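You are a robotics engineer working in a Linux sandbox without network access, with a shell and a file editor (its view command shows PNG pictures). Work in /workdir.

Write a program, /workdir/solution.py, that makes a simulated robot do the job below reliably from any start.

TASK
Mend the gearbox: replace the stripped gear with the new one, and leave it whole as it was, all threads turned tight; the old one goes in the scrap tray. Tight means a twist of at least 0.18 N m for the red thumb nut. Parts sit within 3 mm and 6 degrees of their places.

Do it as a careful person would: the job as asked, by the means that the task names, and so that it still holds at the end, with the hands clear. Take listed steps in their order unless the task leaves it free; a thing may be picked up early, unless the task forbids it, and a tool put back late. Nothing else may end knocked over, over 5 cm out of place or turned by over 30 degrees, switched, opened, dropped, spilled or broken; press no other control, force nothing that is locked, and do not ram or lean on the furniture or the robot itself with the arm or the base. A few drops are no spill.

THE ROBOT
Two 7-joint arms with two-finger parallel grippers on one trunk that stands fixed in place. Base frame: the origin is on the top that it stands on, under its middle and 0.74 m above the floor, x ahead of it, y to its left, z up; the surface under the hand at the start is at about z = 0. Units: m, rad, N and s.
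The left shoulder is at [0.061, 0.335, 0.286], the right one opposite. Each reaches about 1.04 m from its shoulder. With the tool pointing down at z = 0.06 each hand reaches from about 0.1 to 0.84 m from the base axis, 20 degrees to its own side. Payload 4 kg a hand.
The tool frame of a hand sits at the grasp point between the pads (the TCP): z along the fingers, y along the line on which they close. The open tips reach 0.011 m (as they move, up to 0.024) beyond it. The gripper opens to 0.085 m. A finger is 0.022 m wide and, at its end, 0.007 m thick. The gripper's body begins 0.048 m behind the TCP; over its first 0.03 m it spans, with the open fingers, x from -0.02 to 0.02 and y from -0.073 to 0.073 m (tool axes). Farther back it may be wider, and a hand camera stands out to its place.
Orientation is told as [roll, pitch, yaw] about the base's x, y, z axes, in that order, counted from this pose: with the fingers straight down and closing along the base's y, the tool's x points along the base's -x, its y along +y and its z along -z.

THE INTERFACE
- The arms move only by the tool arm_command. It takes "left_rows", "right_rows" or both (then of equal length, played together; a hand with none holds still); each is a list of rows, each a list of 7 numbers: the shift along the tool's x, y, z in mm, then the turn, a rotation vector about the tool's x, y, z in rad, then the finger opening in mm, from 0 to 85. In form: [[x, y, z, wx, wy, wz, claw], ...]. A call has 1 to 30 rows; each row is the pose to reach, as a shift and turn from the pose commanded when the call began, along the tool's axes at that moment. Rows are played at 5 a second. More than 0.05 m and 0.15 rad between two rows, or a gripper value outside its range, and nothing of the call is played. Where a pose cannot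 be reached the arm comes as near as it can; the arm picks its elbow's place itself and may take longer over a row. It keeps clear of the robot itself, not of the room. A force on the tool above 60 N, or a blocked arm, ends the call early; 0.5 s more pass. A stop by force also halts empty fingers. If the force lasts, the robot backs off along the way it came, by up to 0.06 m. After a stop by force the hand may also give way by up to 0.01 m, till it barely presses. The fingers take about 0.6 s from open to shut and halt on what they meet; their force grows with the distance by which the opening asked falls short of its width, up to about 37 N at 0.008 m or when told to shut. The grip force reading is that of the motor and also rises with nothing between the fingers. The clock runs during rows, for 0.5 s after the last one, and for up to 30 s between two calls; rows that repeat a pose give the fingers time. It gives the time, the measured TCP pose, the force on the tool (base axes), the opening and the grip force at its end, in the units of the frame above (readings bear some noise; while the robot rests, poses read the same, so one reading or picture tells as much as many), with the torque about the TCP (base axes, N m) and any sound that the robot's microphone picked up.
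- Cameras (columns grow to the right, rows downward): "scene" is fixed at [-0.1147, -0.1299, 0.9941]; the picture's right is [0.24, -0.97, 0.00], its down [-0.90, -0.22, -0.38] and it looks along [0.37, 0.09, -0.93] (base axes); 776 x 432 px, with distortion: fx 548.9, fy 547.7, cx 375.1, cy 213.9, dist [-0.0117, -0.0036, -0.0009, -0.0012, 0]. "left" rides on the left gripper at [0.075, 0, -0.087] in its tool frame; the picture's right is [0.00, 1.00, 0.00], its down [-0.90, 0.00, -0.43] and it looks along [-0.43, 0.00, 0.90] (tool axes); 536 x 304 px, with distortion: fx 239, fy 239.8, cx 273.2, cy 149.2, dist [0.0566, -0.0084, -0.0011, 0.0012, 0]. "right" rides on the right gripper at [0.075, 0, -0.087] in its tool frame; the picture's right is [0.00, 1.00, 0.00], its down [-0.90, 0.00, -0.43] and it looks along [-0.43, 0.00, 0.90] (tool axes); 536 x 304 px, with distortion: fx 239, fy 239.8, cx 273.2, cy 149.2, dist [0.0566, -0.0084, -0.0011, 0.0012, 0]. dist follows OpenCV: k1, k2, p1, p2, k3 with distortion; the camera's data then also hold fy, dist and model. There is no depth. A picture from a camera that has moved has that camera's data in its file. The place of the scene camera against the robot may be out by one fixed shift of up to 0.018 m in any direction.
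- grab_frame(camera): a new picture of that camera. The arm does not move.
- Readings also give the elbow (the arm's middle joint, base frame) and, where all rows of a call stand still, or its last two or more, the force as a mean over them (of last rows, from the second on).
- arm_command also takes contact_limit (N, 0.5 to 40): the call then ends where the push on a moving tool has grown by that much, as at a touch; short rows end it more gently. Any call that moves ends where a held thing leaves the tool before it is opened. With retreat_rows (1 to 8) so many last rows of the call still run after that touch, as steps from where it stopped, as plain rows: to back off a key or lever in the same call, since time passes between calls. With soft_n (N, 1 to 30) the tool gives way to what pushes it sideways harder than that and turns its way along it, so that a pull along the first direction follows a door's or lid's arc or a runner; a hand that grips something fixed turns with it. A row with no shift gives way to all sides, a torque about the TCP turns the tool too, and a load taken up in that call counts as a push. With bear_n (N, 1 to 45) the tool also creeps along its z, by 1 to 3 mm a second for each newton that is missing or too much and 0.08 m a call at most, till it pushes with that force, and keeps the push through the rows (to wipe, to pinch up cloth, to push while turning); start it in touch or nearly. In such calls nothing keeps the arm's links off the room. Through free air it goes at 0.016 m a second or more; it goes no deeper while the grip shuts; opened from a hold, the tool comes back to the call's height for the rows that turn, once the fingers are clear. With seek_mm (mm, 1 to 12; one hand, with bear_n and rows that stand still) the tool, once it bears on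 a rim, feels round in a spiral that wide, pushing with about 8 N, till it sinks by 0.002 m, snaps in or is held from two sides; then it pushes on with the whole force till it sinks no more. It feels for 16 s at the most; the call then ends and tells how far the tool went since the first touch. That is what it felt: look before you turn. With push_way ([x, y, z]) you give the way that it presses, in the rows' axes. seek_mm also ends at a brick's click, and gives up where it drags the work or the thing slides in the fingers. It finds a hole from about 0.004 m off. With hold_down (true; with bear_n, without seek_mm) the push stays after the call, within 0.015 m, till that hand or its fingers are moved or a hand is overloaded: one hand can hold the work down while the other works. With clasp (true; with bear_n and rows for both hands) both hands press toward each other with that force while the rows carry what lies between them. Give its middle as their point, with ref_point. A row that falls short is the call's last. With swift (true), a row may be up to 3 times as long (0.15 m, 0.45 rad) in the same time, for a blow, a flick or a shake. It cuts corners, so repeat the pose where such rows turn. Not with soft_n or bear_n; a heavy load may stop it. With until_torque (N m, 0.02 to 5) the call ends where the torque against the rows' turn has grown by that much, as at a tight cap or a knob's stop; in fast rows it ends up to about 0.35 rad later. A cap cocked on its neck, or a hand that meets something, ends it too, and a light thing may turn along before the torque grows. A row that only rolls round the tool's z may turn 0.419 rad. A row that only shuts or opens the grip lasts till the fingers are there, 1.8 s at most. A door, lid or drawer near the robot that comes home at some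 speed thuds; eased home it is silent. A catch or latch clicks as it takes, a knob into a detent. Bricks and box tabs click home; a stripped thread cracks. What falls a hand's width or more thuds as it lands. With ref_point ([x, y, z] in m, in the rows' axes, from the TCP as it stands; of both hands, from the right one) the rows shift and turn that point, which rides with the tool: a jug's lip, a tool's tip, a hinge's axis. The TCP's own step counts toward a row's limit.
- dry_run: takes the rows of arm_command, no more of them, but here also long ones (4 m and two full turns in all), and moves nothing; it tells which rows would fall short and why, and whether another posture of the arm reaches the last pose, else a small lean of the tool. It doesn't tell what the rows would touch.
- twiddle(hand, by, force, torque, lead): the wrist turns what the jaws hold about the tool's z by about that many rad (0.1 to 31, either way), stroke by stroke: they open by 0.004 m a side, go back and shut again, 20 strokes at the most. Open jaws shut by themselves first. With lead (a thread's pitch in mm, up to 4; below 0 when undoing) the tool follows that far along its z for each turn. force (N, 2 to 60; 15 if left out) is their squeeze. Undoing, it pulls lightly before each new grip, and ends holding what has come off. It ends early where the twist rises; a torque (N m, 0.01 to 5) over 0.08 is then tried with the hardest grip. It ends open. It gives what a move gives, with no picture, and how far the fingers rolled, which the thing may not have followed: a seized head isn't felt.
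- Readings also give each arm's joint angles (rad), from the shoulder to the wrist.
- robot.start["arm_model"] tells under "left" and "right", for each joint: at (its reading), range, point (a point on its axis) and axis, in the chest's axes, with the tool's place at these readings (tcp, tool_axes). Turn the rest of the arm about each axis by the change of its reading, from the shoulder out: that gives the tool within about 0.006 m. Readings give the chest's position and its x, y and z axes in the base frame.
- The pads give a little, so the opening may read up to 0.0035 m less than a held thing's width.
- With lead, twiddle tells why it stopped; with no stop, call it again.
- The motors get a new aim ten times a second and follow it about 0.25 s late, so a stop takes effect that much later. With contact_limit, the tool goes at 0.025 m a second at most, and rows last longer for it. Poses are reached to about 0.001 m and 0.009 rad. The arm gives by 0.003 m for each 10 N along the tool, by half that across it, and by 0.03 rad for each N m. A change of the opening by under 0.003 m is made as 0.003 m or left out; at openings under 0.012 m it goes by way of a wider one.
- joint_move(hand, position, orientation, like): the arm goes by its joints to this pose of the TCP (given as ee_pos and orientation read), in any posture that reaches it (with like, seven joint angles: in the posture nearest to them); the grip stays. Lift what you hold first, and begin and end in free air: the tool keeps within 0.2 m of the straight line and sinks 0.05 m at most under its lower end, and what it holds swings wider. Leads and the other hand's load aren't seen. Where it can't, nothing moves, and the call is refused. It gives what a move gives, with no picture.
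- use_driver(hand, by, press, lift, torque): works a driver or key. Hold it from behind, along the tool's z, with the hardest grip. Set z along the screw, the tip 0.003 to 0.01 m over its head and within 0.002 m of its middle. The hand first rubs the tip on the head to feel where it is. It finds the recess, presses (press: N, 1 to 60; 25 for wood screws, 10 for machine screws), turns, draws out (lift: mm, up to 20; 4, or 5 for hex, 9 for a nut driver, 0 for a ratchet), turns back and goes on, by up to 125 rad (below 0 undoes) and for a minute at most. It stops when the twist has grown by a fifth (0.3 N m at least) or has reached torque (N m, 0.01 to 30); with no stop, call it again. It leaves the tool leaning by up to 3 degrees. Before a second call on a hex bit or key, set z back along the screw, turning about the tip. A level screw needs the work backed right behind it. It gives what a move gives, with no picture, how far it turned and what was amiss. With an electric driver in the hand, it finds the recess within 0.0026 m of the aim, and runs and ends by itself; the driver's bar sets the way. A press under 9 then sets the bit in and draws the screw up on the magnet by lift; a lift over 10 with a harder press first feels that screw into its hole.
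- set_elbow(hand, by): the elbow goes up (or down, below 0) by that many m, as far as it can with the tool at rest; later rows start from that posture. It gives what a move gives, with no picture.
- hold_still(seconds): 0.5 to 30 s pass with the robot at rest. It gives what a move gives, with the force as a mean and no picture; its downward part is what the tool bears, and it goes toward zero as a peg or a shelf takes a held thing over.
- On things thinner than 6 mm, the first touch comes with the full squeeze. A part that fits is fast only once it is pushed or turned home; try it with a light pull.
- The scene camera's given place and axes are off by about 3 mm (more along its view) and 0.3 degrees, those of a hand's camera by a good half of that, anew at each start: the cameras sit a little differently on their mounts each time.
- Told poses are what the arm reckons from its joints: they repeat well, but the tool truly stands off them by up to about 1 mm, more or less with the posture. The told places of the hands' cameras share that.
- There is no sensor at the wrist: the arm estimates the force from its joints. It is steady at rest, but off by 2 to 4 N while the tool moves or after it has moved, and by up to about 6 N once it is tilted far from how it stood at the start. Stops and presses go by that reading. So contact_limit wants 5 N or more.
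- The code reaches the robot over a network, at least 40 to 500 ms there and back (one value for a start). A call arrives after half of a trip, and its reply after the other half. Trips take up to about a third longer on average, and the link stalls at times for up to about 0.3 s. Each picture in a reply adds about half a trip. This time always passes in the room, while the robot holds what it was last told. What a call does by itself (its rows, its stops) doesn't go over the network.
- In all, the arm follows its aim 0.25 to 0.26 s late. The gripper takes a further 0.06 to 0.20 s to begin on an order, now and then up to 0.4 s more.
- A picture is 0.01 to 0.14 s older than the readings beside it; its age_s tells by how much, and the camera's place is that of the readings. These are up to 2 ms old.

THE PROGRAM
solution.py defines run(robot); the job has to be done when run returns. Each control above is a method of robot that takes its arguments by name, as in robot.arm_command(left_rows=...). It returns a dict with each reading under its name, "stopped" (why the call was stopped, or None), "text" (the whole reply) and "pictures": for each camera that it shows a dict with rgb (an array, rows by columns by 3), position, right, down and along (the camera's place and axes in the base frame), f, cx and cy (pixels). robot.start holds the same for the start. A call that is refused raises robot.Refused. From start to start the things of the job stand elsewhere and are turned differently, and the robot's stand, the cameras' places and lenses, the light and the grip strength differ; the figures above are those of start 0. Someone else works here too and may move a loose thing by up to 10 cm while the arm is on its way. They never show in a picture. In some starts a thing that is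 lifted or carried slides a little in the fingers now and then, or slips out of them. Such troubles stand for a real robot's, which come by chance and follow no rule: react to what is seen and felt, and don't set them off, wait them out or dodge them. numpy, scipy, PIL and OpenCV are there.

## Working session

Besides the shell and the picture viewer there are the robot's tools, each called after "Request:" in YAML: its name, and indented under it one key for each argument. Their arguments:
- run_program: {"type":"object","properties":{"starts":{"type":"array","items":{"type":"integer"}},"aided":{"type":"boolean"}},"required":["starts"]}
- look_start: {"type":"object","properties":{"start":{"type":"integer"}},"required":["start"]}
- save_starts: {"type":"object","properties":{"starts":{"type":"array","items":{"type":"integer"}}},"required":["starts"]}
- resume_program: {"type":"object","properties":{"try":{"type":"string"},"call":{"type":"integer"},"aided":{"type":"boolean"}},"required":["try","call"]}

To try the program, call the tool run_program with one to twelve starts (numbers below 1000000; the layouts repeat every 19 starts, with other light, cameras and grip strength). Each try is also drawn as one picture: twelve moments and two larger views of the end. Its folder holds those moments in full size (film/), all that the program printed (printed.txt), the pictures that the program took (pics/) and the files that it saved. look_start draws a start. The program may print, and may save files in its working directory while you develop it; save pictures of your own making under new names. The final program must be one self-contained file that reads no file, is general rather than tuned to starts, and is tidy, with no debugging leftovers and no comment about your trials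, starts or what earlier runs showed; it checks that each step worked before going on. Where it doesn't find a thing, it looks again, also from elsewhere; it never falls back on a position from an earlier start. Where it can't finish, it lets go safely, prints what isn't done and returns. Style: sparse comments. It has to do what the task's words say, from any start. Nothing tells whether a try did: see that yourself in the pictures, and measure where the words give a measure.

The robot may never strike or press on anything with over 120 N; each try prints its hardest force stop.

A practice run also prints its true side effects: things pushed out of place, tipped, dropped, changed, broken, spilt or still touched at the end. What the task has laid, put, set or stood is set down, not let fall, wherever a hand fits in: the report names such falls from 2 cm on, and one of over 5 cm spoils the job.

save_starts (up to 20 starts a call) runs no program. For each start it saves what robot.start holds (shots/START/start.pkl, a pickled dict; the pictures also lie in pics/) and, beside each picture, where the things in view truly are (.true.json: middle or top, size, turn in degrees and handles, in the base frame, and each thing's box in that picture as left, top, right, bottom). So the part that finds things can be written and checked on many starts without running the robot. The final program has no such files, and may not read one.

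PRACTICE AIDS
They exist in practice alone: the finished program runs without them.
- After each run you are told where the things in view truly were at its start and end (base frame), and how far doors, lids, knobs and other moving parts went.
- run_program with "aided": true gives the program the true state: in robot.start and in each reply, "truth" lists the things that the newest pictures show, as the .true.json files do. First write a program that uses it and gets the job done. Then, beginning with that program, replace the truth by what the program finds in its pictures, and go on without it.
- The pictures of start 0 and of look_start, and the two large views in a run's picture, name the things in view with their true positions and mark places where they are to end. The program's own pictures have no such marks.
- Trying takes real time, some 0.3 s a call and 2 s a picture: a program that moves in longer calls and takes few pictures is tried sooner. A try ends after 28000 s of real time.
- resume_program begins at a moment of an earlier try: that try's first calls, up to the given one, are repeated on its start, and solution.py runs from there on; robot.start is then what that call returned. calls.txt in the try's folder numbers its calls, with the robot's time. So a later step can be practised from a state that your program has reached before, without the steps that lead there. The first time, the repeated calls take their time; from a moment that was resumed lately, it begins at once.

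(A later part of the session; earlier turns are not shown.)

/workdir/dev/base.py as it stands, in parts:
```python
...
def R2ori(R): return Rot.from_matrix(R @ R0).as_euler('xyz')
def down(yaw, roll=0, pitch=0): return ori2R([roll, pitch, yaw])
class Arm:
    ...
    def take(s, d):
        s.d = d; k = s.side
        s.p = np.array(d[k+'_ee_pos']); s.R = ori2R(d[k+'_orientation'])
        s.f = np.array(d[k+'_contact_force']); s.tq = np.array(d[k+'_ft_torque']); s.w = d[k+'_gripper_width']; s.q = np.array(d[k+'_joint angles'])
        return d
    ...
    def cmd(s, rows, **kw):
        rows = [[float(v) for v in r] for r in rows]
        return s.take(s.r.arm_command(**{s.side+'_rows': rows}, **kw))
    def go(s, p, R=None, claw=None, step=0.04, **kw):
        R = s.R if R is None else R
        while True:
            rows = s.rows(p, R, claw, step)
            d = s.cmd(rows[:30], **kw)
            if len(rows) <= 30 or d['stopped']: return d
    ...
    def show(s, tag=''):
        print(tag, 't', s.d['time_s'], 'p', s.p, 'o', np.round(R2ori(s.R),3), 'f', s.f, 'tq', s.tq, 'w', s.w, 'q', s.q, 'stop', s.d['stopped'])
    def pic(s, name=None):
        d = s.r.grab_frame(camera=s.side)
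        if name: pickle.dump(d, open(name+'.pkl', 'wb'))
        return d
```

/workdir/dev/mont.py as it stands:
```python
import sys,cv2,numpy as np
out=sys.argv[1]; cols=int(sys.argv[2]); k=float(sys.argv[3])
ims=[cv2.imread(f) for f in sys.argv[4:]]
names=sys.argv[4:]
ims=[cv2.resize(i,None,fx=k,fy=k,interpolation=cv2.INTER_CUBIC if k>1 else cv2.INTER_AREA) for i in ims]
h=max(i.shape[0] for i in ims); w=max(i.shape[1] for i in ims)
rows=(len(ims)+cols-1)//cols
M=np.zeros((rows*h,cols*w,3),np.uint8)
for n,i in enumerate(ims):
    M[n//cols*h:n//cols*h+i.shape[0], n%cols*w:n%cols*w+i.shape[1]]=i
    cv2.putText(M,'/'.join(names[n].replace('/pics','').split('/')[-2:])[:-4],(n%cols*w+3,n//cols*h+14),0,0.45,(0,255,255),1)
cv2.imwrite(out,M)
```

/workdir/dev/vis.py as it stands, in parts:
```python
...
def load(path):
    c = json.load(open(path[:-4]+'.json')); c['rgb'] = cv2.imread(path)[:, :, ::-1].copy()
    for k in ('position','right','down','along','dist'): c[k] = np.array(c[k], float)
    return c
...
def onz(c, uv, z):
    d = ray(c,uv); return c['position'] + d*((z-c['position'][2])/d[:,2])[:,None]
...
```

View /workdir/pics/t.png

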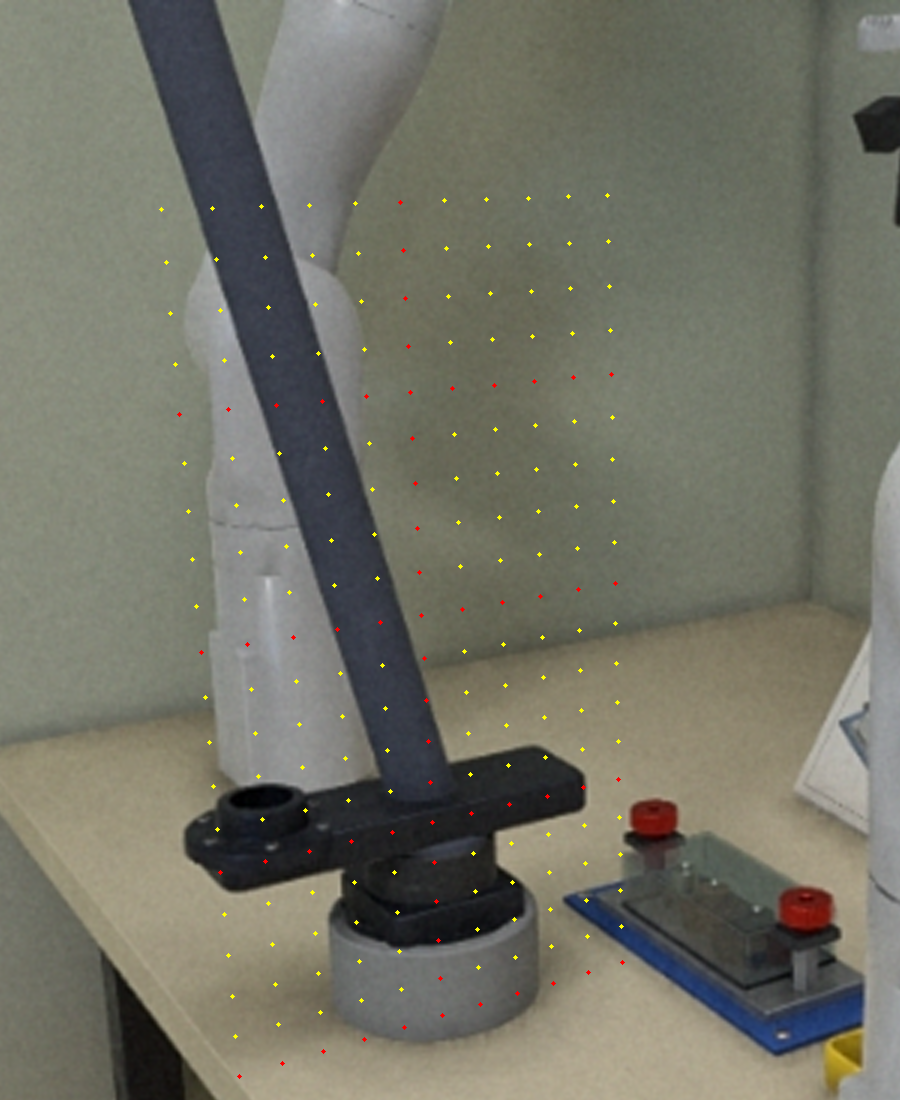

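Request:
run_program:
  starts: [11]

```text
start 11: the program ran to its end; ended at 12 s after 8 calls; force stops 0; side effects: none; picture: runs/004_start11/film.png
truly, at the start (base frame, m): steel pinion middle [0.14, -0.007, 0.024], turned -77.0 degrees; drive gear middle [0.14, -0.072, 0.024], turned -84.0 degrees; new gear middle [0.261, 0.122, 0.01], turned 145.0 degrees; gearbox cover middle [0.14, -0.045, 0.028], turned -90.0 degrees; red thumb nut middle [0.14, 0.023, 0.05], turned -90.0 degrees; red thumb nut middle [0.14, -0.113, 0.05], turned -90.0 degrees; stripped gear middle [0.14, -0.034, 0.024], turned -90.0 degrees; scrap tray top [-0.001, -0.197, 0.004], turned -79.0 degrees; leaflet middle [0.303, -0.158, 0.133], turned -91.0 degrees; leaflet middle [0.474, -0.655, 0.133], turned -90.0 degrees; gear pack middle [0.157, -0.44, 0.01], turned 7.0 degrees; red card box left lid wing middle [0.242, -0.558, 0.002], turned to 0.0 degrees (shut 90.0, open 0.0); red card box lid flap middle [0.312, -0.655, 0.002], turned to 0.0 degrees (shut 90.0, open 0.0); red card box left back ear middle [0.162, -0.548, 0.002], turned to 0.0 degrees (shut 90.0, open 0.0)
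truly, at the end (base frame, m): steel pinion middle [0.14, -0.007, 0.024], turned -77.0 degrees; drive gear middle [0.14, -0.072, 0.024], turned -84.0 degrees; new gear middle [0.261, 0.122, 0.01], turned 145.0 degrees; gearbox cover middle [0.14, -0.045, 0.028], turned -90.0 degrees; red thumb nut middle [0.14, 0.023, 0.05], turned -90.0 degrees; red thumb nut middle [0.14, -0.113, 0.05], turned -90.0 degrees; stripped gear middle [0.14, -0.034, 0.024], turned -90.0 degrees; scrap tray top [-0.001, -0.197, 0.004], turned -79.0 degrees; leaflet middle [0.303, -0.158, 0.133], turned -91.0 degrees; leaflet middle [0.474, -0.655, 0.133], turned -90.0 degrees; gear pack middle [0.157, -0.44, 0.01], turned 7.0 degrees; red card box left lid wing middle [0.242, -0.558, 0.002], turned to 0.0 degrees (shut 90.0, open 0.0); scrap tray middle [-0.001, -0.197, 0.011], turned -79.0 degrees; red card box lid flap middle [0.312, -0.655, 0.002], turned to 0.0 degrees (shut 90.0, open 0.0); red card box left back ear middle [0.162, -0.548, 0.002], turned to 0.0 degrees (shut 90.0, open 0.0)
truly, parts that move: red card box left lid wing turns from 90 (shut) to 0 (open) degrees: 0 at the start, 0 to 0 on the way, 0 at the end; red card box lid flap turns from 90 (shut) to 0 (open) degrees: 0 at the start, 0 to 0 on the way, 0 at the end; red card box left back ear turns from 90 (shut) to 0 (open) degrees: 0 at the start, 0 to 0 on the way, 0 at the end
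['time_s: 4.0', 'left_ee_pos: [0.2592, 0.0532, 0.371]', 'left_orientation: [0.003, 0.004, 1.307]', 'left_contact_force: [0.8, 0.4, 0.3]', 'left_ft_torque: [0.04, 0.21, 0.03]', 'left_gripper_width: 0.0851', 'left_grip_force: 0.1', 'left_joint angles: [0.675, 0.077, -0.288, 1.578, 0.017, 1.491, 0.871]', 'left_elbow: [0.0869, 0.3149, 0.7061]', 'left hand out of reach, approached as far as the arm can: row 11 (row 11: the arm would meet the other arm; short by 0.02 m and 0.14 rad)', "left joints allow a turn about the tool's z of: [0.0, -0.349]"]
 t 6.6 p [0.2593 0.0534 0.3711] o [0.003 0.006 1.307] f [ 0.9 -0.1  0.2] tq [0.07 0.21 0.03] w 0.0851 q [ 0.674  0.075 -0.286  1.578  0.016  1.491  0.873] stop None
['time_s: 8.9', 'left_ee_pos: [0.18, -0.0222, 0.3298]', 'left_orientation: [0.0, -0.005, 1.572]', 'left_contact_force: [-0.5, 0.4, 2.6]', 'left_ft_torque: [-0.17, 0.02, -0.04]', 'left_gripper_width: 0.0851', 'left_grip_force: 0.0', 'left_joint angles: [0.878, 0.183, -0.438, 1.602, 0.08, 1.379, 0.244]', 'left_elbow: [0.1122, 0.277, 0.7]', 'left hand out of reach, approached as far as the arm can: row 2 (row 2: the arm would meet the other arm; short by 0.009 m and 0.0 rad)', "left joints allow a turn about the tool's z of: [2.793, -3.316]"]
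 t 11.5 p [ 0.1802 -0.0217  0.3298] o [-0.    -0.003  1.572] f [-0.4  0.3  2.7] tq [-0.14  0.05 -0.03] w 0.0851 q [ 0.876  0.182 -0.438  1.604  0.079  1.377  0.246] stop None
```

```bash
cd /workdir; python3 dev/mont.py pics/t.png 3 1 runs/003_start{1,3,4,7,8,11}/pics/*[1-9]_left.png
python3 -c "
import sys; sys.path.insert(0,'dev')
from vis import *
for s,uvs in ((0,[[190,17],[118,150],[340,52]]),(16,[[148,92],[150,378],[240,77]]),(17,[[36,352],[118,10]]),(9,[[170,190],[340,8],[650,222]]),(8,[[128,247],[410,200]])):
    c=load(f'shots/{s}/pics/000_scene.png'); print(s, onz(c,uvs,0).round(3).tolist())
"
```

```text
0 [[0.649, 0.495, 0.0], [0.288, 0.513, 0.0], [0.636, 0.136, 0.0]]
16 [[0.658, 0.428, 0.0], [-0.044, 0.422, 0.0], [0.656, 0.188, -0.0]]
17 [[-0.065, 0.427, 0.0], [0.58, 0.437, 0.0]]
9 [[-0.104, 0.474, 0.0], [0.585, 0.486, 0.0], [0.513, -0.503, 0.0]]
8 [[-0.095, 0.501, 0.0], [0.607, 0.468, 0.0]]
```

View /workdir/pics/t.png

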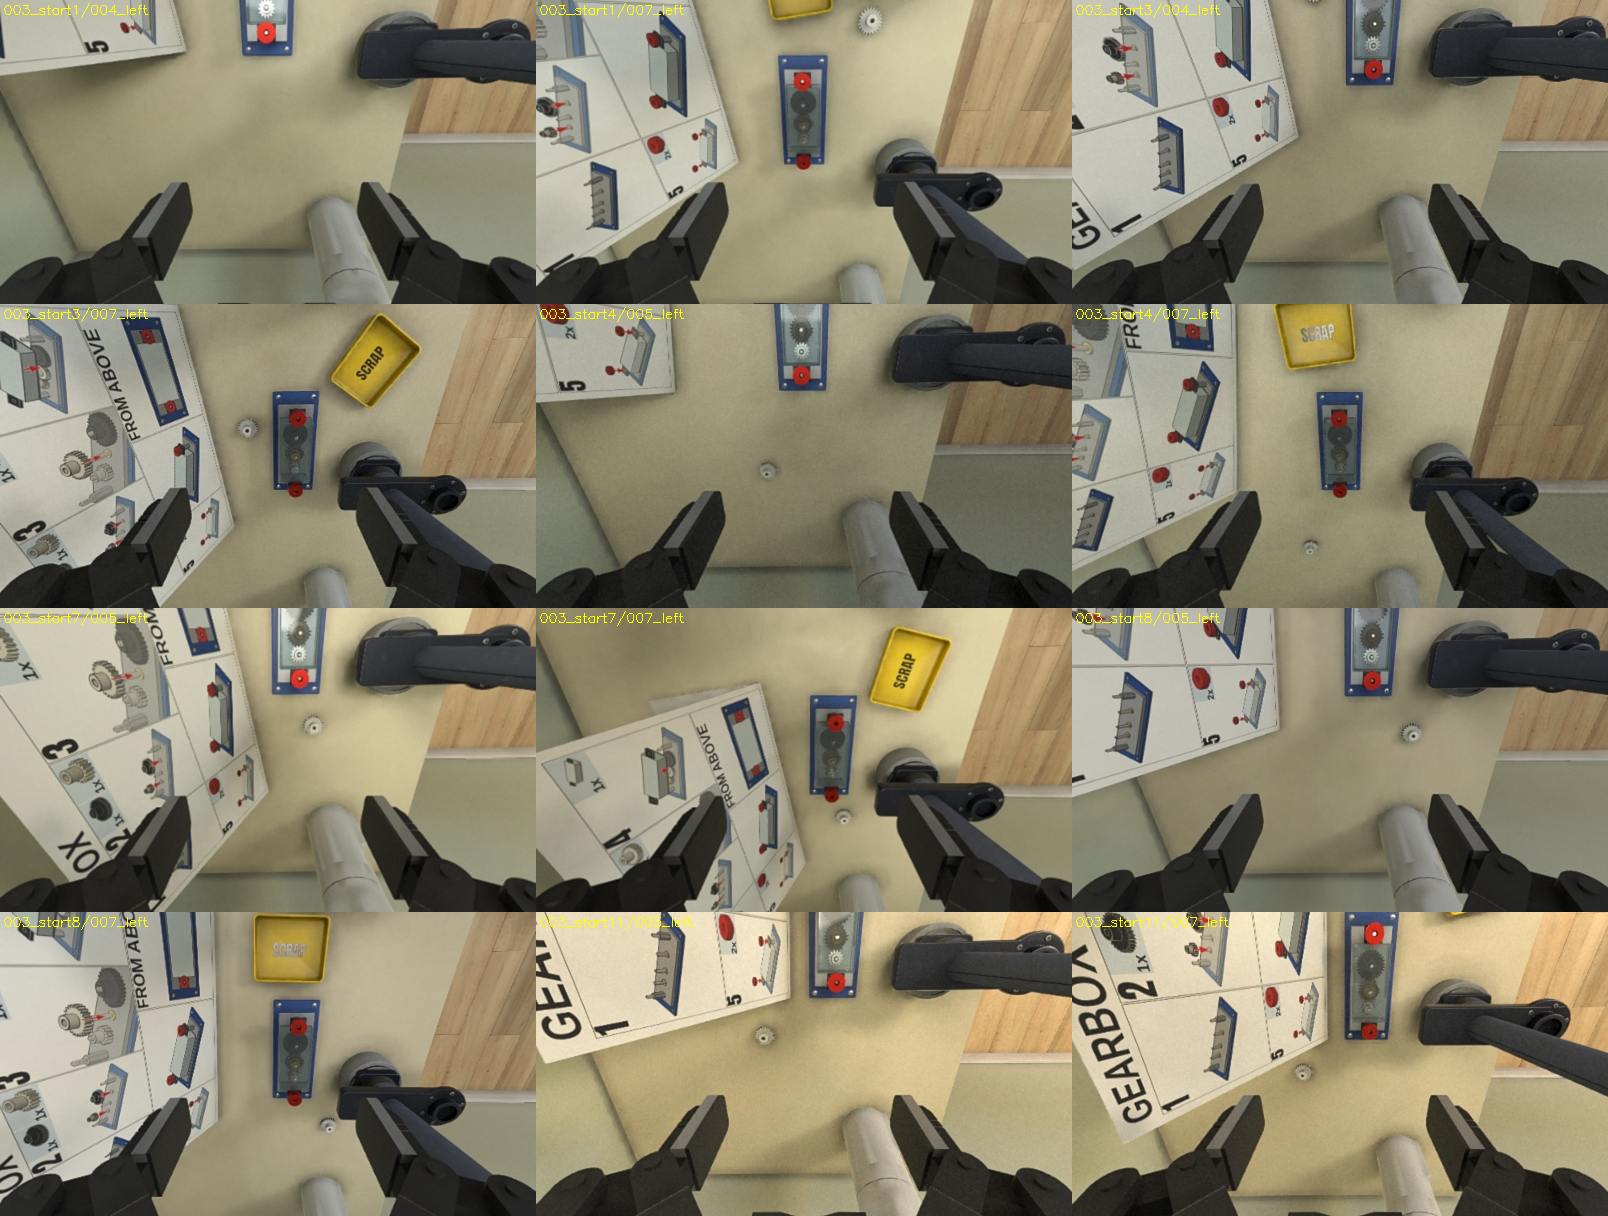

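```bash
cd /workdir; cat >> dev/base.py <<'EOF'
def extra(d):
    keep=[l for l in d['text'].split('\n') if not l.startswith(('right_','chest','left_','time_s','left joints','right joints','truth'))]
    return ' | '.join(keep)
def truth(d, *names):
    for t in d.get('truth', []):
        if any(n in t['name'] for n in names) and 'centre' in t: print('   T', t['name'], t['centre'], t.get('yaw'), t.get('tilt'))
def _show(s, tag=''):
    print(tag, 't', s.d['time_s'], 'p', s.p, 'o', np.round(R2ori(s.R),3), 'f', s.f, 'tz', s.tq[2], 'w', s.w, 'g', s.d[s.side+'_grip_force'], extra(s.d))
Arm.show=_show
np.set_printoptions(suppress=True, precision=4)
EOF
cat > dev/e3.py <<'EOF'
def run(robot):
    L = Arm(robot, 'left'); R = Arm(robot, 'right')
    R.go([R.p[0], R.p[1], 0.37]); R.go([0.2,-0.75,0.37], down(-0.8)); R.show('park'); print(R.q, R.d['right_elbow'])
    L.go([L.p[0], L.p[1], 0.37]); L.go([0.19, 0.023, 0.33], down(1.57))
    L.go([0.19, 0.023, 0.09], down(1.57), claw=40); L.show(); L.pic()
    for i in range(3):
        L.go([0.19, 0.023, 0.062], down(1.5708)); L.show()
    L.go([0.19, 0.023, 0.060], down(1.5708)); L.show(); L.pic()
    L.cmd([[0,0,0,0,0,0,20]]); L.show('shut'); truth(L.pic(),'nut')
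    for i in range(4):
        L.take(robot.twiddle(hand='left', by=-6.28, force=30, lead=-1.0)); L.show('tw'); print(L.q); truth(L.pic(),'nut')
        robot.grab_frame(camera='scene')
EOF
cat dev/base.py dev/e3.py > solution.py
```

```text
(no output)
```

Request:
run_program:
  starts: [0]
  aided: true

```text
start 0: the program ran to its end; ended at 86 s after 25 calls; force stops 0; side effects: none; picture: runs/005_start0/film.png
truly, at the start (base frame, m): steel pinion middle [0.19, -0.007, 0.024], turned -77.0 degrees; drive gear middle [0.19, -0.072, 0.024], turned -84.0 degrees; new gear middle [0.112, 0.124, 0.01], turned -161.0 degrees; gearbox cover middle [0.19, -0.045, 0.028], turned -90.0 degrees; red thumb nut middle [0.19, 0.023, 0.05], turned -90.0 degrees; red thumb nut middle [0.19, -0.113, 0.05], turned -90.0 degrees; stripped gear middle [0.19, -0.034, 0.024], turned -90.0 degrees; scrap tray top [0.188, -0.22, 0.004], turned -98.0 degrees; leaflet middle [0.411, -0.157, 0.133], turned -105.0 degrees; leaflet middle [0.524, -0.655, 0.133], turned -90.0 degrees; red card box left lid wing middle [0.292, -0.558, 0.002], turned to 0.0 degrees (shut 90.0, open 0.0); red card box lid flap middle [0.362, -0.655, 0.002], turned to 0.0 degrees (shut 90.0, open 0.0); scrap tray middle [0.188, -0.22, 0.011], turned -98.0 degrees; red card box left back ear middle [0.212, -0.548, 0.002], turned to 0.0 degrees (shut 90.0, open 0.0); red card box lid middle [0.29, -0.655, 0.002], turned to -0.0 degrees (shut 90.0, open 0.0)
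truly, at the end (base frame, m): steel pinion middle [0.19, -0.007, 0.024], turned -77.0 degrees; drive gear middle [0.19, -0.072, 0.024], turned -84.0 degrees; new gear middle [0.112, 0.124, 0.01], turned -161.0 degrees; gearbox cover middle [0.19, -0.045, 0.028], turned -90.0 degrees; red thumb nut middle [0.19, 0.023, 0.051], turned -29.0 degrees; red thumb nut middle [0.19, -0.113, 0.051], turned -90.0 degrees; stripped gear middle [0.19, -0.034, 0.024], turned -90.0 degrees; scrap tray top [0.188, -0.22, 0.004], turned -98.0 degrees; scrap tray middle [0.188, -0.22, 0.011], turned -98.0 degrees; leaflet middle [0.411, -0.157, 0.133], turned -105.0 degrees; red card box right back ear middle [0.212, -0.762, 0.002], turned to 0.0 degrees (shut 90.0, open 0.0); red card box right side middle [0.13, -0.762, 0.002], turned to 0.0 degrees (shut 90.0, open 0.0); red card box right lid wing middle [0.292, -0.752, 0.002], turned to 0.0 degrees (shut 90.0, open 0.0); red card box back wall middle [0.213, -0.655, 0.002], turned to -0.0 degrees (shut 90.0, open 0.0); red card box middle [0.13, -0.655, 0.002], turned -90.0 degrees; red card box lid middle [0.29, -0.655, 0.002], turned to -0.0 degrees (shut 90.0, open 0.0)
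truly, parts that move: red card box left lid wing turns from 90 (shut) to 0 (open) degrees: 0 at the start, 0 to 0 on the way, 0 at the end; red card box lid flap turns from 90 (shut) to 0 (open) degrees: 0 at the start, 0 to 0 on the way, 0 at the end; red card box left back ear turns from 90 (shut) to 0 (open) degrees: 0 at the start, 0 to 0 on the way, 0 at the end; red card box lid turns from 90 (shut) to 0 (open) degrees: -0 at the start, -0 to -0 on the way, -0 at the end; red card box right back ear turns from 90 (shut) to 0 (open) degrees: 0 at the start, 0 to 0 on the way, 0 at the end; red card box right side turns from 90 (shut) to 0 (open) degrees: 0 at the start, 0 to 0 on the way, 0 at the end; red card box right lid wing turns from 90 (shut) to 0 (open) degrees: 0 at the start, 0 to 0 on the way, 0 at the end; red card box back wall turns from 90 (shut) to 0 (open) degrees: -0 at the start, -0 to -0 on the way, -0 at the end
park t 5.2 p [ 0.2006 -0.7504  0.3694] o [ 0.003  0.    -0.796] f [ 1.6 -1.7  1. ] tz -0.09 w 0.0851 g 0.1 
[-0.55   0.457  1.168  1.309 -0.421  1.639 -2.29 ] [0.218, -0.4381, 0.6609]
 t 11.3 p [0.1893 0.0225 0.09  ] o [0.004 0.    1.564] f [ 1.8 -1.1  0.8] tz -0.01 w 0.0397 g 0.1 
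 t 12.4 p [0.1903 0.0233 0.0618] o [ 0.001 -0.     1.573] f [1.1 0.4 1. ] tz 0.0 w 0.0397 g 0.1 
 t 13.2 p [0.1905 0.023  0.0623] o [ 0.001 -0.     1.571] f [1.4 2.6 1.3] tz -0.02 w 0.0397 g 0.1 
 t 14.1 p [0.1901 0.023  0.0623] o [0.    0.    1.573] f [2.  2.9 0.3] tz -0.03 w 0.0397 g 0.1 
 t 15.0 p [0.1899 0.0229 0.0602] o [-0.007 -0.002  1.569] f [1.7 3.9 5.6] tz 0.06 w 0.04 g 0.3 
shut t 16.9 p [0.1901 0.023  0.0603] o [-0.003  0.     1.571] f [1.8 2.8 2.4] tz 0.19 w 0.0259 g 21.8 
   T red thumb nut [0.19, 0.023, 0.051] -90.0 0
   T red thumb nut [0.19, -0.113, 0.051] -90.0 0
tw t 29.2 p [0.1902 0.0249 0.0599] o [-0.005 -0.005  1.649] f [ 2.   2.8 -1.2] tz -0.08 w 0.04 g 0.1 fingers rolled: -0.087 | strokes: 2 | stopped: it turns too hard, or the strokes slip, at about 1.52 N m
[ 0.895  0.536 -0.368  2.201  0.428  0.475 -0.108]
   T red thumb nut [0.19, 0.023, 0.05] -90.0 0
   T red thumb nut [0.19, -0.113, 0.05] -90.0 0
tw t 42.0 p [0.1901 0.0256 0.06  ] o [-0.007 -0.007  1.683] f [ 3.5  2.9 -0.5] tz -0.05 w 0.0403 g 0.2 fingers rolled: -0.105 | strokes: 2 | stopped: it turns too hard, or the strokes slip, at about 1.34 N m
[ 0.906  0.534 -0.354  2.203  0.419  0.473 -0.133]
   T red thumb nut [0.19, 0.023, 0.05] -90.0 0
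   T red thumb nut [0.19, -0.113, 0.05] -90.0 0
tw t 83.1 p [0.1758 0.0513 0.06  ] o [-0.005 -0.004  1.351] f [ 1.8 -0.8  0.6] tz 0.06 w 0.0 g 29.9 fingers rolled: -0.733 | strokes: 2 | stopped: the grip shut on nothing
[ 0.852  0.51  -0.431  2.295  0.531  0.429  0.068]
   T red thumb nut [0.19, 0.023, 0.051] -29.0 0
   T red thumb nut [0.19, -0.113, 0.051] -90.0 0
tw t 85.7 p [0.1758 0.0514 0.06  ] o [-0.005 -0.004  1.351] f [ 1.8 -0.7  0.6] tz 0.05 w 0.0 g 30.6 fingers rolled: 0.0 | strokes: 0 | stopped: the jaws are shut, and hold nothing
[ 0.852  0.51  -0.431  2.295  0.531  0.429  0.068]
   T red thumb nut [0.19, 0.023, 0.051] -29.0 0
   T red thumb nut [0.19, -0.113, 0.051] -90.0 0
```

```bash
cd /workdir; ls runs/005_start0/pics/*left.png; python3 dev/mont.py pics/t.png 2 1.4 runs/005_start0/pics/0{06,11,13,15}_left.png
```

```text
runs/005_start0/pics/000_left.png
runs/005_start0/pics/008_left.png
runs/005_start0/pics/013_left.png
runs/005_start0/pics/016_left.png
runs/005_start0/pics/019_left.png
runs/005_start0/pics/023_left.png
runs/005_start0/pics/027_left.png
runs/005_start0/pics/030_left.png[ WARN:0@0.017] global loadsave.cpp:275 findDecoder imread_('runs/005_start0/pics/006_left.png'): can't open/read file: check file path/integrity
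[ WARN:0@0.017] global loadsave.cpp:275 findDecoder imread_('runs/005_start0/pics/011_left.png'): can't open/read file: check file path/integrity
[ WARN:0@0.025] global loadsave.cpp:275 findDecoder imread_('runs/005_start0/pics/015_left.png'): can't open/read file: check file path/integrity
Traceback (most recent call last):
  File "/workdir/dev/mont.py", line 5, in <module>
    ims=[cv2.resize(i,None,fx=k,fy=k,interpolation=cv2.INTER_CUBIC if k>1 else cv2.INTER_AREA) for i in ims]
         ~~~~~~~~~~^^^^^^^^^^^^^^^^^^^^^^^^^^^^^^^^^^^^^^^^^^^^^^^^^^^^^^^^^^^^^^^^^^^^^^^^^^^
cv2.error: OpenCV(4.12.0) /io/opencv/modules/imgproc/src/resize.cpp:4208: error: (-215:Assertion failed) !ssize.empty() in function 'resize'
```

View /workdir/pics/t.png

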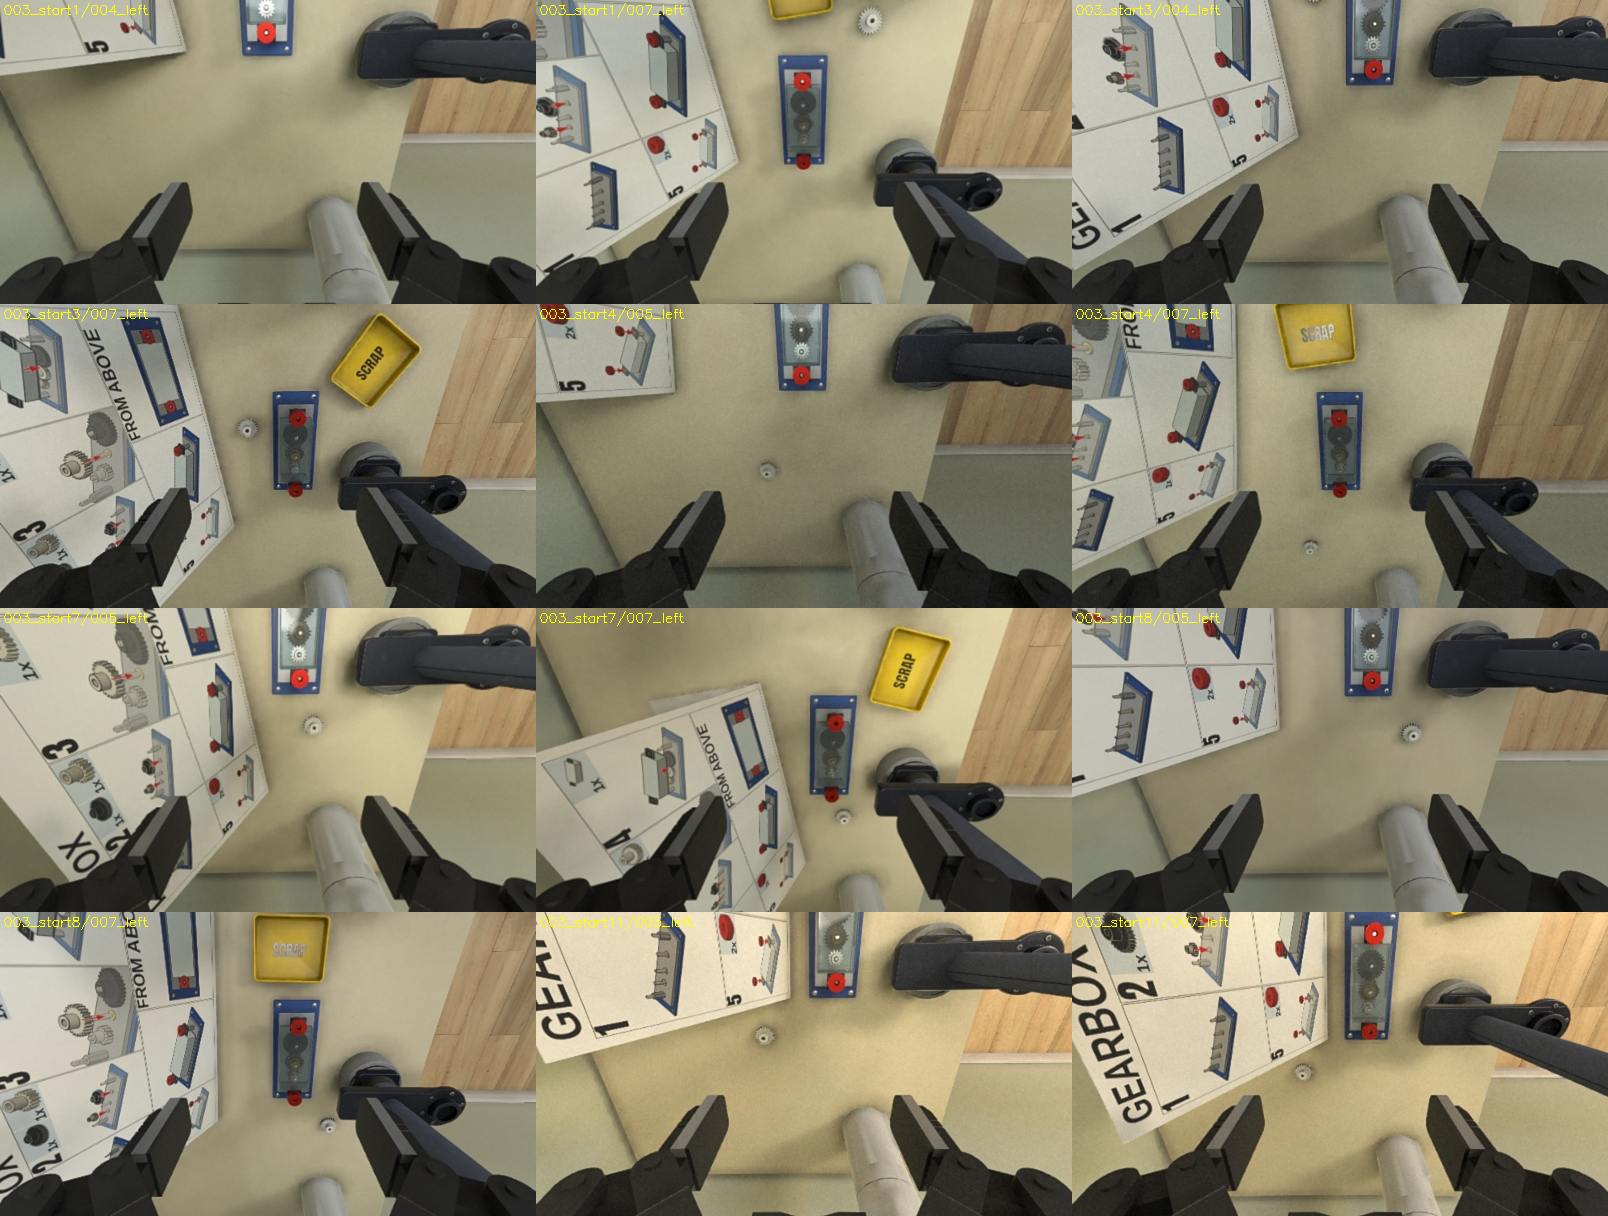

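```bash
cd /workdir; sed -i 's/^ims=\[cv2.imread/import os\nif os.path.exists(out): os.remove(out)\nims=[cv2.imread/' dev/mont.py; python3 dev/mont.py pics/t.png 2 1.2 runs/005_start0/pics/0{08,13,16,23}_left.png
```

```text
(no output)
```

View /workdir/pics/t.png

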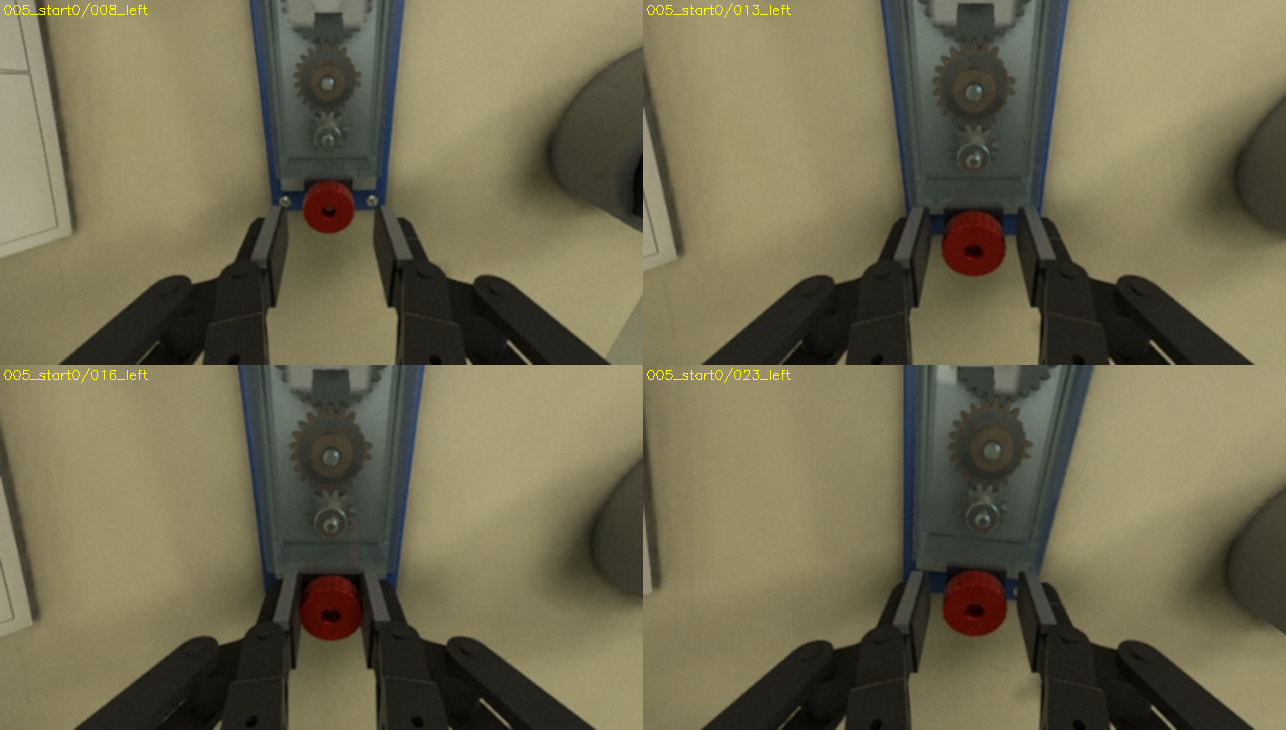

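```bash
cd /workdir; head -9 runs/005_start0/calls.txt | tr '\n' ';'; cat > dev/e3.py <<'EOF'
def run(robot):
    L = Arm(robot, 'left'); R = Arm(robot, 'right')
    for i in range(2):
        L.go([0.19, 0.023, 0.069], down(1.5708), claw=40); L.show()
    L.cmd([[0,0,0,0,0,0,20]]); L.show('shut'); truth(L.pic(),'nut')
    for i in range(6):
        L.take(robot.twiddle(hand='left', by=-6.28, force=30, lead=-1.0)); L.show('tw'); print(L.q); d=L.pic(); print([ (t['centre'],t['yaw']) for t in d['truth'] if 'nut' in t['name']][0])
        if L.w<0.03: break
    robot.grab_frame(camera='scene')
EOF
cat dev/base.py dev/e3.py > solution.py
```

```text
1 1.2 s arm_command;2 5.2 s arm_command;3 6.5 s arm_command;4 9.5 s arm_command;5 11.3 s arm_command;6 11.5 s grab_frame;7 12.4 s arm_command;8 13.2 s arm_command;9 14.1 s arm_command;
```

Request:
resume_program:
  try: "005_start0"
  call: 6
  aided: true

```text
start 0: the program ran to its end; ended at 235 s after 17 calls; force stops 0; side effects: gearbox nut is still touched; picture: runs/006_start0/film.png
truly, at the start (base frame, m): steel pinion middle [0.19, -0.007, 0.024], turned -77.0 degrees; drive gear middle [0.19, -0.072, 0.024], turned -84.0 degrees; new gear middle [0.112, 0.124, 0.01], turned -161.0 degrees; gearbox cover middle [0.19, -0.045, 0.028], turned -90.0 degrees; red thumb nut middle [0.19, 0.023, 0.05], turned -90.0 degrees; red thumb nut middle [0.19, -0.113, 0.05], turned -90.0 degrees; stripped gear middle [0.19, -0.034, 0.024], turned -90.0 degrees; scrap tray top [0.188, -0.22, 0.004], turned -98.0 degrees; leaflet middle [0.411, -0.157, 0.133], turned -105.0 degrees; leaflet middle [0.524, -0.655, 0.133], turned -90.0 degrees; red card box left lid wing middle [0.292, -0.558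, 0.002], turned to 0.0 degrees (shut 90.0, open 0.0); red card box lid flap middle [0.362, -0.655, 0.002], turned to 0.0 degrees (shut 90.0, open 0.0); scrap tray middle [0.188, -0.22, 0.011], turned -98.0 degrees; red card box left back ear middle [0.212, -0.548, 0.002], turned to 0.0 degrees (shut 90.0, open 0.0); red card box lid middle [0.29, -0.655, 0.002], turned to -0.0 degrees (shut 90.0, open 0.0)
truly, at the end (base frame, m): steel pinion middle [0.19, -0.007, 0.024], turned -77.0 degrees; drive gear middle [0.19, -0.072, 0.024], turned -84.0 degrees; new gear middle [0.112, 0.124, 0.01], turned -161.0 degrees; gearbox cover middle [0.19, -0.045, 0.028], turned -90.0 degrees; red thumb nut middle [0.19, 0.023, 0.061], turned -90.0 degrees; red thumb nut middle [0.19, -0.113, 0.05], turned -90.0 degrees; stripped gear middle [0.19, -0.034, 0.024], turned -90.0 degrees; scrap tray top [0.188, -0.22, 0.004], turned -98.0 degrees; scrap tray middle [0.188, -0.22, 0.011], turned -98.0 degrees; leaflet middle [0.411, -0.157, 0.133], turned -105.0 degrees; red card box right back ear middle [0.212, -0.762, 0.002], turned to 0.0 degrees (shut 90.0, open 0.0); red card box right side middle [0.13, -0.762, 0.002], turned to 0.0 degrees (shut 90.0, open 0.0); red card box right lid wing middle [0.292, -0.752, 0.002], turned to 0.0 degrees (shut 90.0, open 0.0); red card box back wall middle [0.213, -0.655, 0.002], turned to -0.0 degrees (shut 90.0, open 0.0); red card box middle [0.13, -0.655, 0.002], turned -90.0 degrees; red card box lid middle [0.29, -0.655, 0.002], turned to -0.0 degrees (shut 90.0, open 0.0)
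truly, parts that move: red card box left lid wing turns from 90 (shut) to 0 (open) degrees: 0 at the start, 0 to 0 on the way, 0 at the end; red card box lid flap turns from 90 (shut) to 0 (open) degrees: 0 at the start, 0 to 0 on the way, 0 at the end; red card box left back ear turns from 90 (shut) to 0 (open) degrees: 0 at the start, 0 to 0 on the way, 0 at the end; red card box lid turns from 90 (shut) to 0 (open) degrees: -0 at the start, -0 to -0 on the way, -0 at the end; red card box right back ear turns from 90 (shut) to 0 (open) degrees: 0 at the start, 0 to 0 on the way, 0 at the end; red card box right side turns from 90 (shut) to 0 (open) degrees: 0 at the start, 0 to 0 on the way, 0 at the end; red card box right lid wing turns from 90 (shut) to 0 (open) degrees: 0 at the start, 0 to 0 on the way, 0 at the end; red card box back wall turns from 90 (shut) to 0 (open) degrees: -0 at the start, -0 to -0 on the way, -0 at the end
 t 12.4 p [0.1896 0.0231 0.0684] o [0.002 0.002 1.573] f [ 1.1 -0.4  0.5] tz -0.02 w 0.0397 g 0.1 
 t 13.3 p [0.191  0.0225 0.0696] o [0.002 0.002 1.573] f [ 1.2  1.  -0.6] tz 0.01 w 0.0397 g 0.0 
shut t 14.3 p [0.1901 0.0225 0.0698] o [0.    0.    1.571] f [-1.7  0.7  0.3] tz -0.1 w 0.0259 g 22.1 
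   T red thumb nut [0.19, 0.023, 0.05] -90.0 0
   T red thumb nut [0.19, -0.113, 0.05] -90.0 0
tw t 49.9 p [0.1901 0.0233 0.0708] o [ 0.    0.   -1.59] f [ 2.1  0.4 -0.1] tz -0.07 w 0.0387 g 0.0 fingers rolled: -6.283 | strokes: 4
[ 1.552  0.503  0.515  2.217 -0.489  0.531 -2.215]
([0.19, 0.023, 0.051], -90.0)
tw t 87.0 p [0.1902 0.0235 0.0721] o [-0.002  0.003 -1.59 ] f [ 0.3  0.4 -0.4] tz -0.13 w 0.0387 g 0.0 fingers rolled: -6.283 | strokes: 3
[ 1.56   0.504  0.527  2.21  -0.487  0.545 -2.213]
([0.19, 0.023, 0.052], -90.0)
tw t 124.2 p [0.1904 0.0232 0.0736] o [-0.012  0.002 -1.592] f [ 1.  -0.2  0.5] tz -0.14 w 0.0387 g 0.0 fingers rolled: -6.283 | strokes: 3
[ 1.545  0.499  0.518  2.206 -0.487  0.555 -2.204]
([0.19, 0.023, 0.053], -90.0)
tw t 162.0 p [0.1906 0.0228 0.075 ] o [-0.014  0.    -1.597] f [ 1.   1.1 -0.3] tz -0.14 w 0.0387 g 0.0 fingers rolled: -6.283 | strokes: 3
[ 1.539  0.494  0.513  2.204 -0.48   0.557 -2.204]
([0.19, 0.023, 0.054], -90.0)
tw t 199.4 p [0.1904 0.0232 0.076 ] o [-0.014 -0.005 -1.606] f [1.7 0.3 0. ] tz -0.05 w 0.0387 g 0.0 fingers rolled: -6.283 | strokes: 3
[ 1.531  0.489  0.504  2.208 -0.478  0.552 -2.196]
([0.19, 0.023, 0.055], -90.0)
tw t 235.0 p [0.1906 0.023  0.0819] o [-0.016 -0.009 -1.607] f [ 0.7  0.7 -0.6] tz -0.04 w 0.0259 g 36.9 fingers rolled: -6.283 | strokes: 3 | stopped: it has come off its thread and is still held
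[ 1.538  0.473  0.517  2.204 -0.468  0.569 -2.201]
([0.19, 0.023, 0.062], -90.0)
```

```bash
cd /workdir; tail -3 runs/006_start0/calls.txt | tr '\n' ';'; cat >> dev/base.py <<'EOF'
def tr(d, *names):
    print('   T', [(t['name'][:8], t['centre'], t.get('yaw'), t.get('tilt')) for t in d.get('truth', []) if any(n in t['name'] for n in names) and 'centre' in t])
EOF
cat > dev/e4.py <<'EOF'
def run(robot):
    L = Arm(robot, 'left'); L.claw=15
    L.pic()
    L.go(L.p+[0,0,0.03], step=0.01); L.pic()
    L.go(L.p, down(3.14)); L.go(L.p, down(1.571)); L.show(); L.pic()
    L.go([0.28,0.10,0.11], down(1.571)); L.go([0.28,0.10,0.035], down(1.571)); L.show(); L.pic()
    L.go([0.28,0.10,0.02], step=0.003, contact_limit=6); L.show('down')
    L.go(L.p, claw=40); L.show(); L.pic()
    L.go([0.28,0.10,0.11], down(1.571)); tr(L.pic(),'nut')
    L.go([0.19,0.06,0.10], down(1.571)); L.pic()
    L.go([0.19,-0.113,0.10], down(1.571)); L.pic()
    L.go([0.19,-0.113,0.070], down(1.571)); L.show()
    for i in range(3):
        L.take(robot.twiddle(hand='left', by=-31, force=30, lead=-1.0)); L.show('tw'); print(L.q)
        if L.w<0.03: break
    L.claw=15
    L.go(L.p+[0,0,0.03], step=0.01); L.pic()
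    y=R2ori(L.R)[2]%6.283
    L.go(L.p, down((y+1.571)/2)); L.go(L.p, down(1.571)); L.show(); L.pic()
    L.go([0.33,0.10,0.11], down(1.571)); L.go([0.33,0.10,0.035], down(1.571))
    L.go([0.33,0.10,0.02], step=0.003, contact_limit=6); L.show('down')
    L.go(L.p, claw=40); L.go([0.33,0.10,0.11], down(1.571)); tr(L.pic(),'nut')
    L.go([0.19,-0.045,0.12], down(1.571), claw=70); L.pic()
    L.go([0.19,-0.045,0.042], down(1.571), claw=70); L.show(); L.pic()
    L.cmd([[0,0,0,0,0,0,40]]); L.claw=40; L.show('cover'); L.pic()
    L.go(L.p+[0,0,0.05], step=0.005); L.show(); tr(L.pic(),'cover')
    robot.grab_frame(camera='scene')
EOF
cat dev/base.py dev/e4.py > solution.py
```

```text
21 235.0 s twiddle;22 235.1 s grab_frame;23 235.3 s grab_frame;
```

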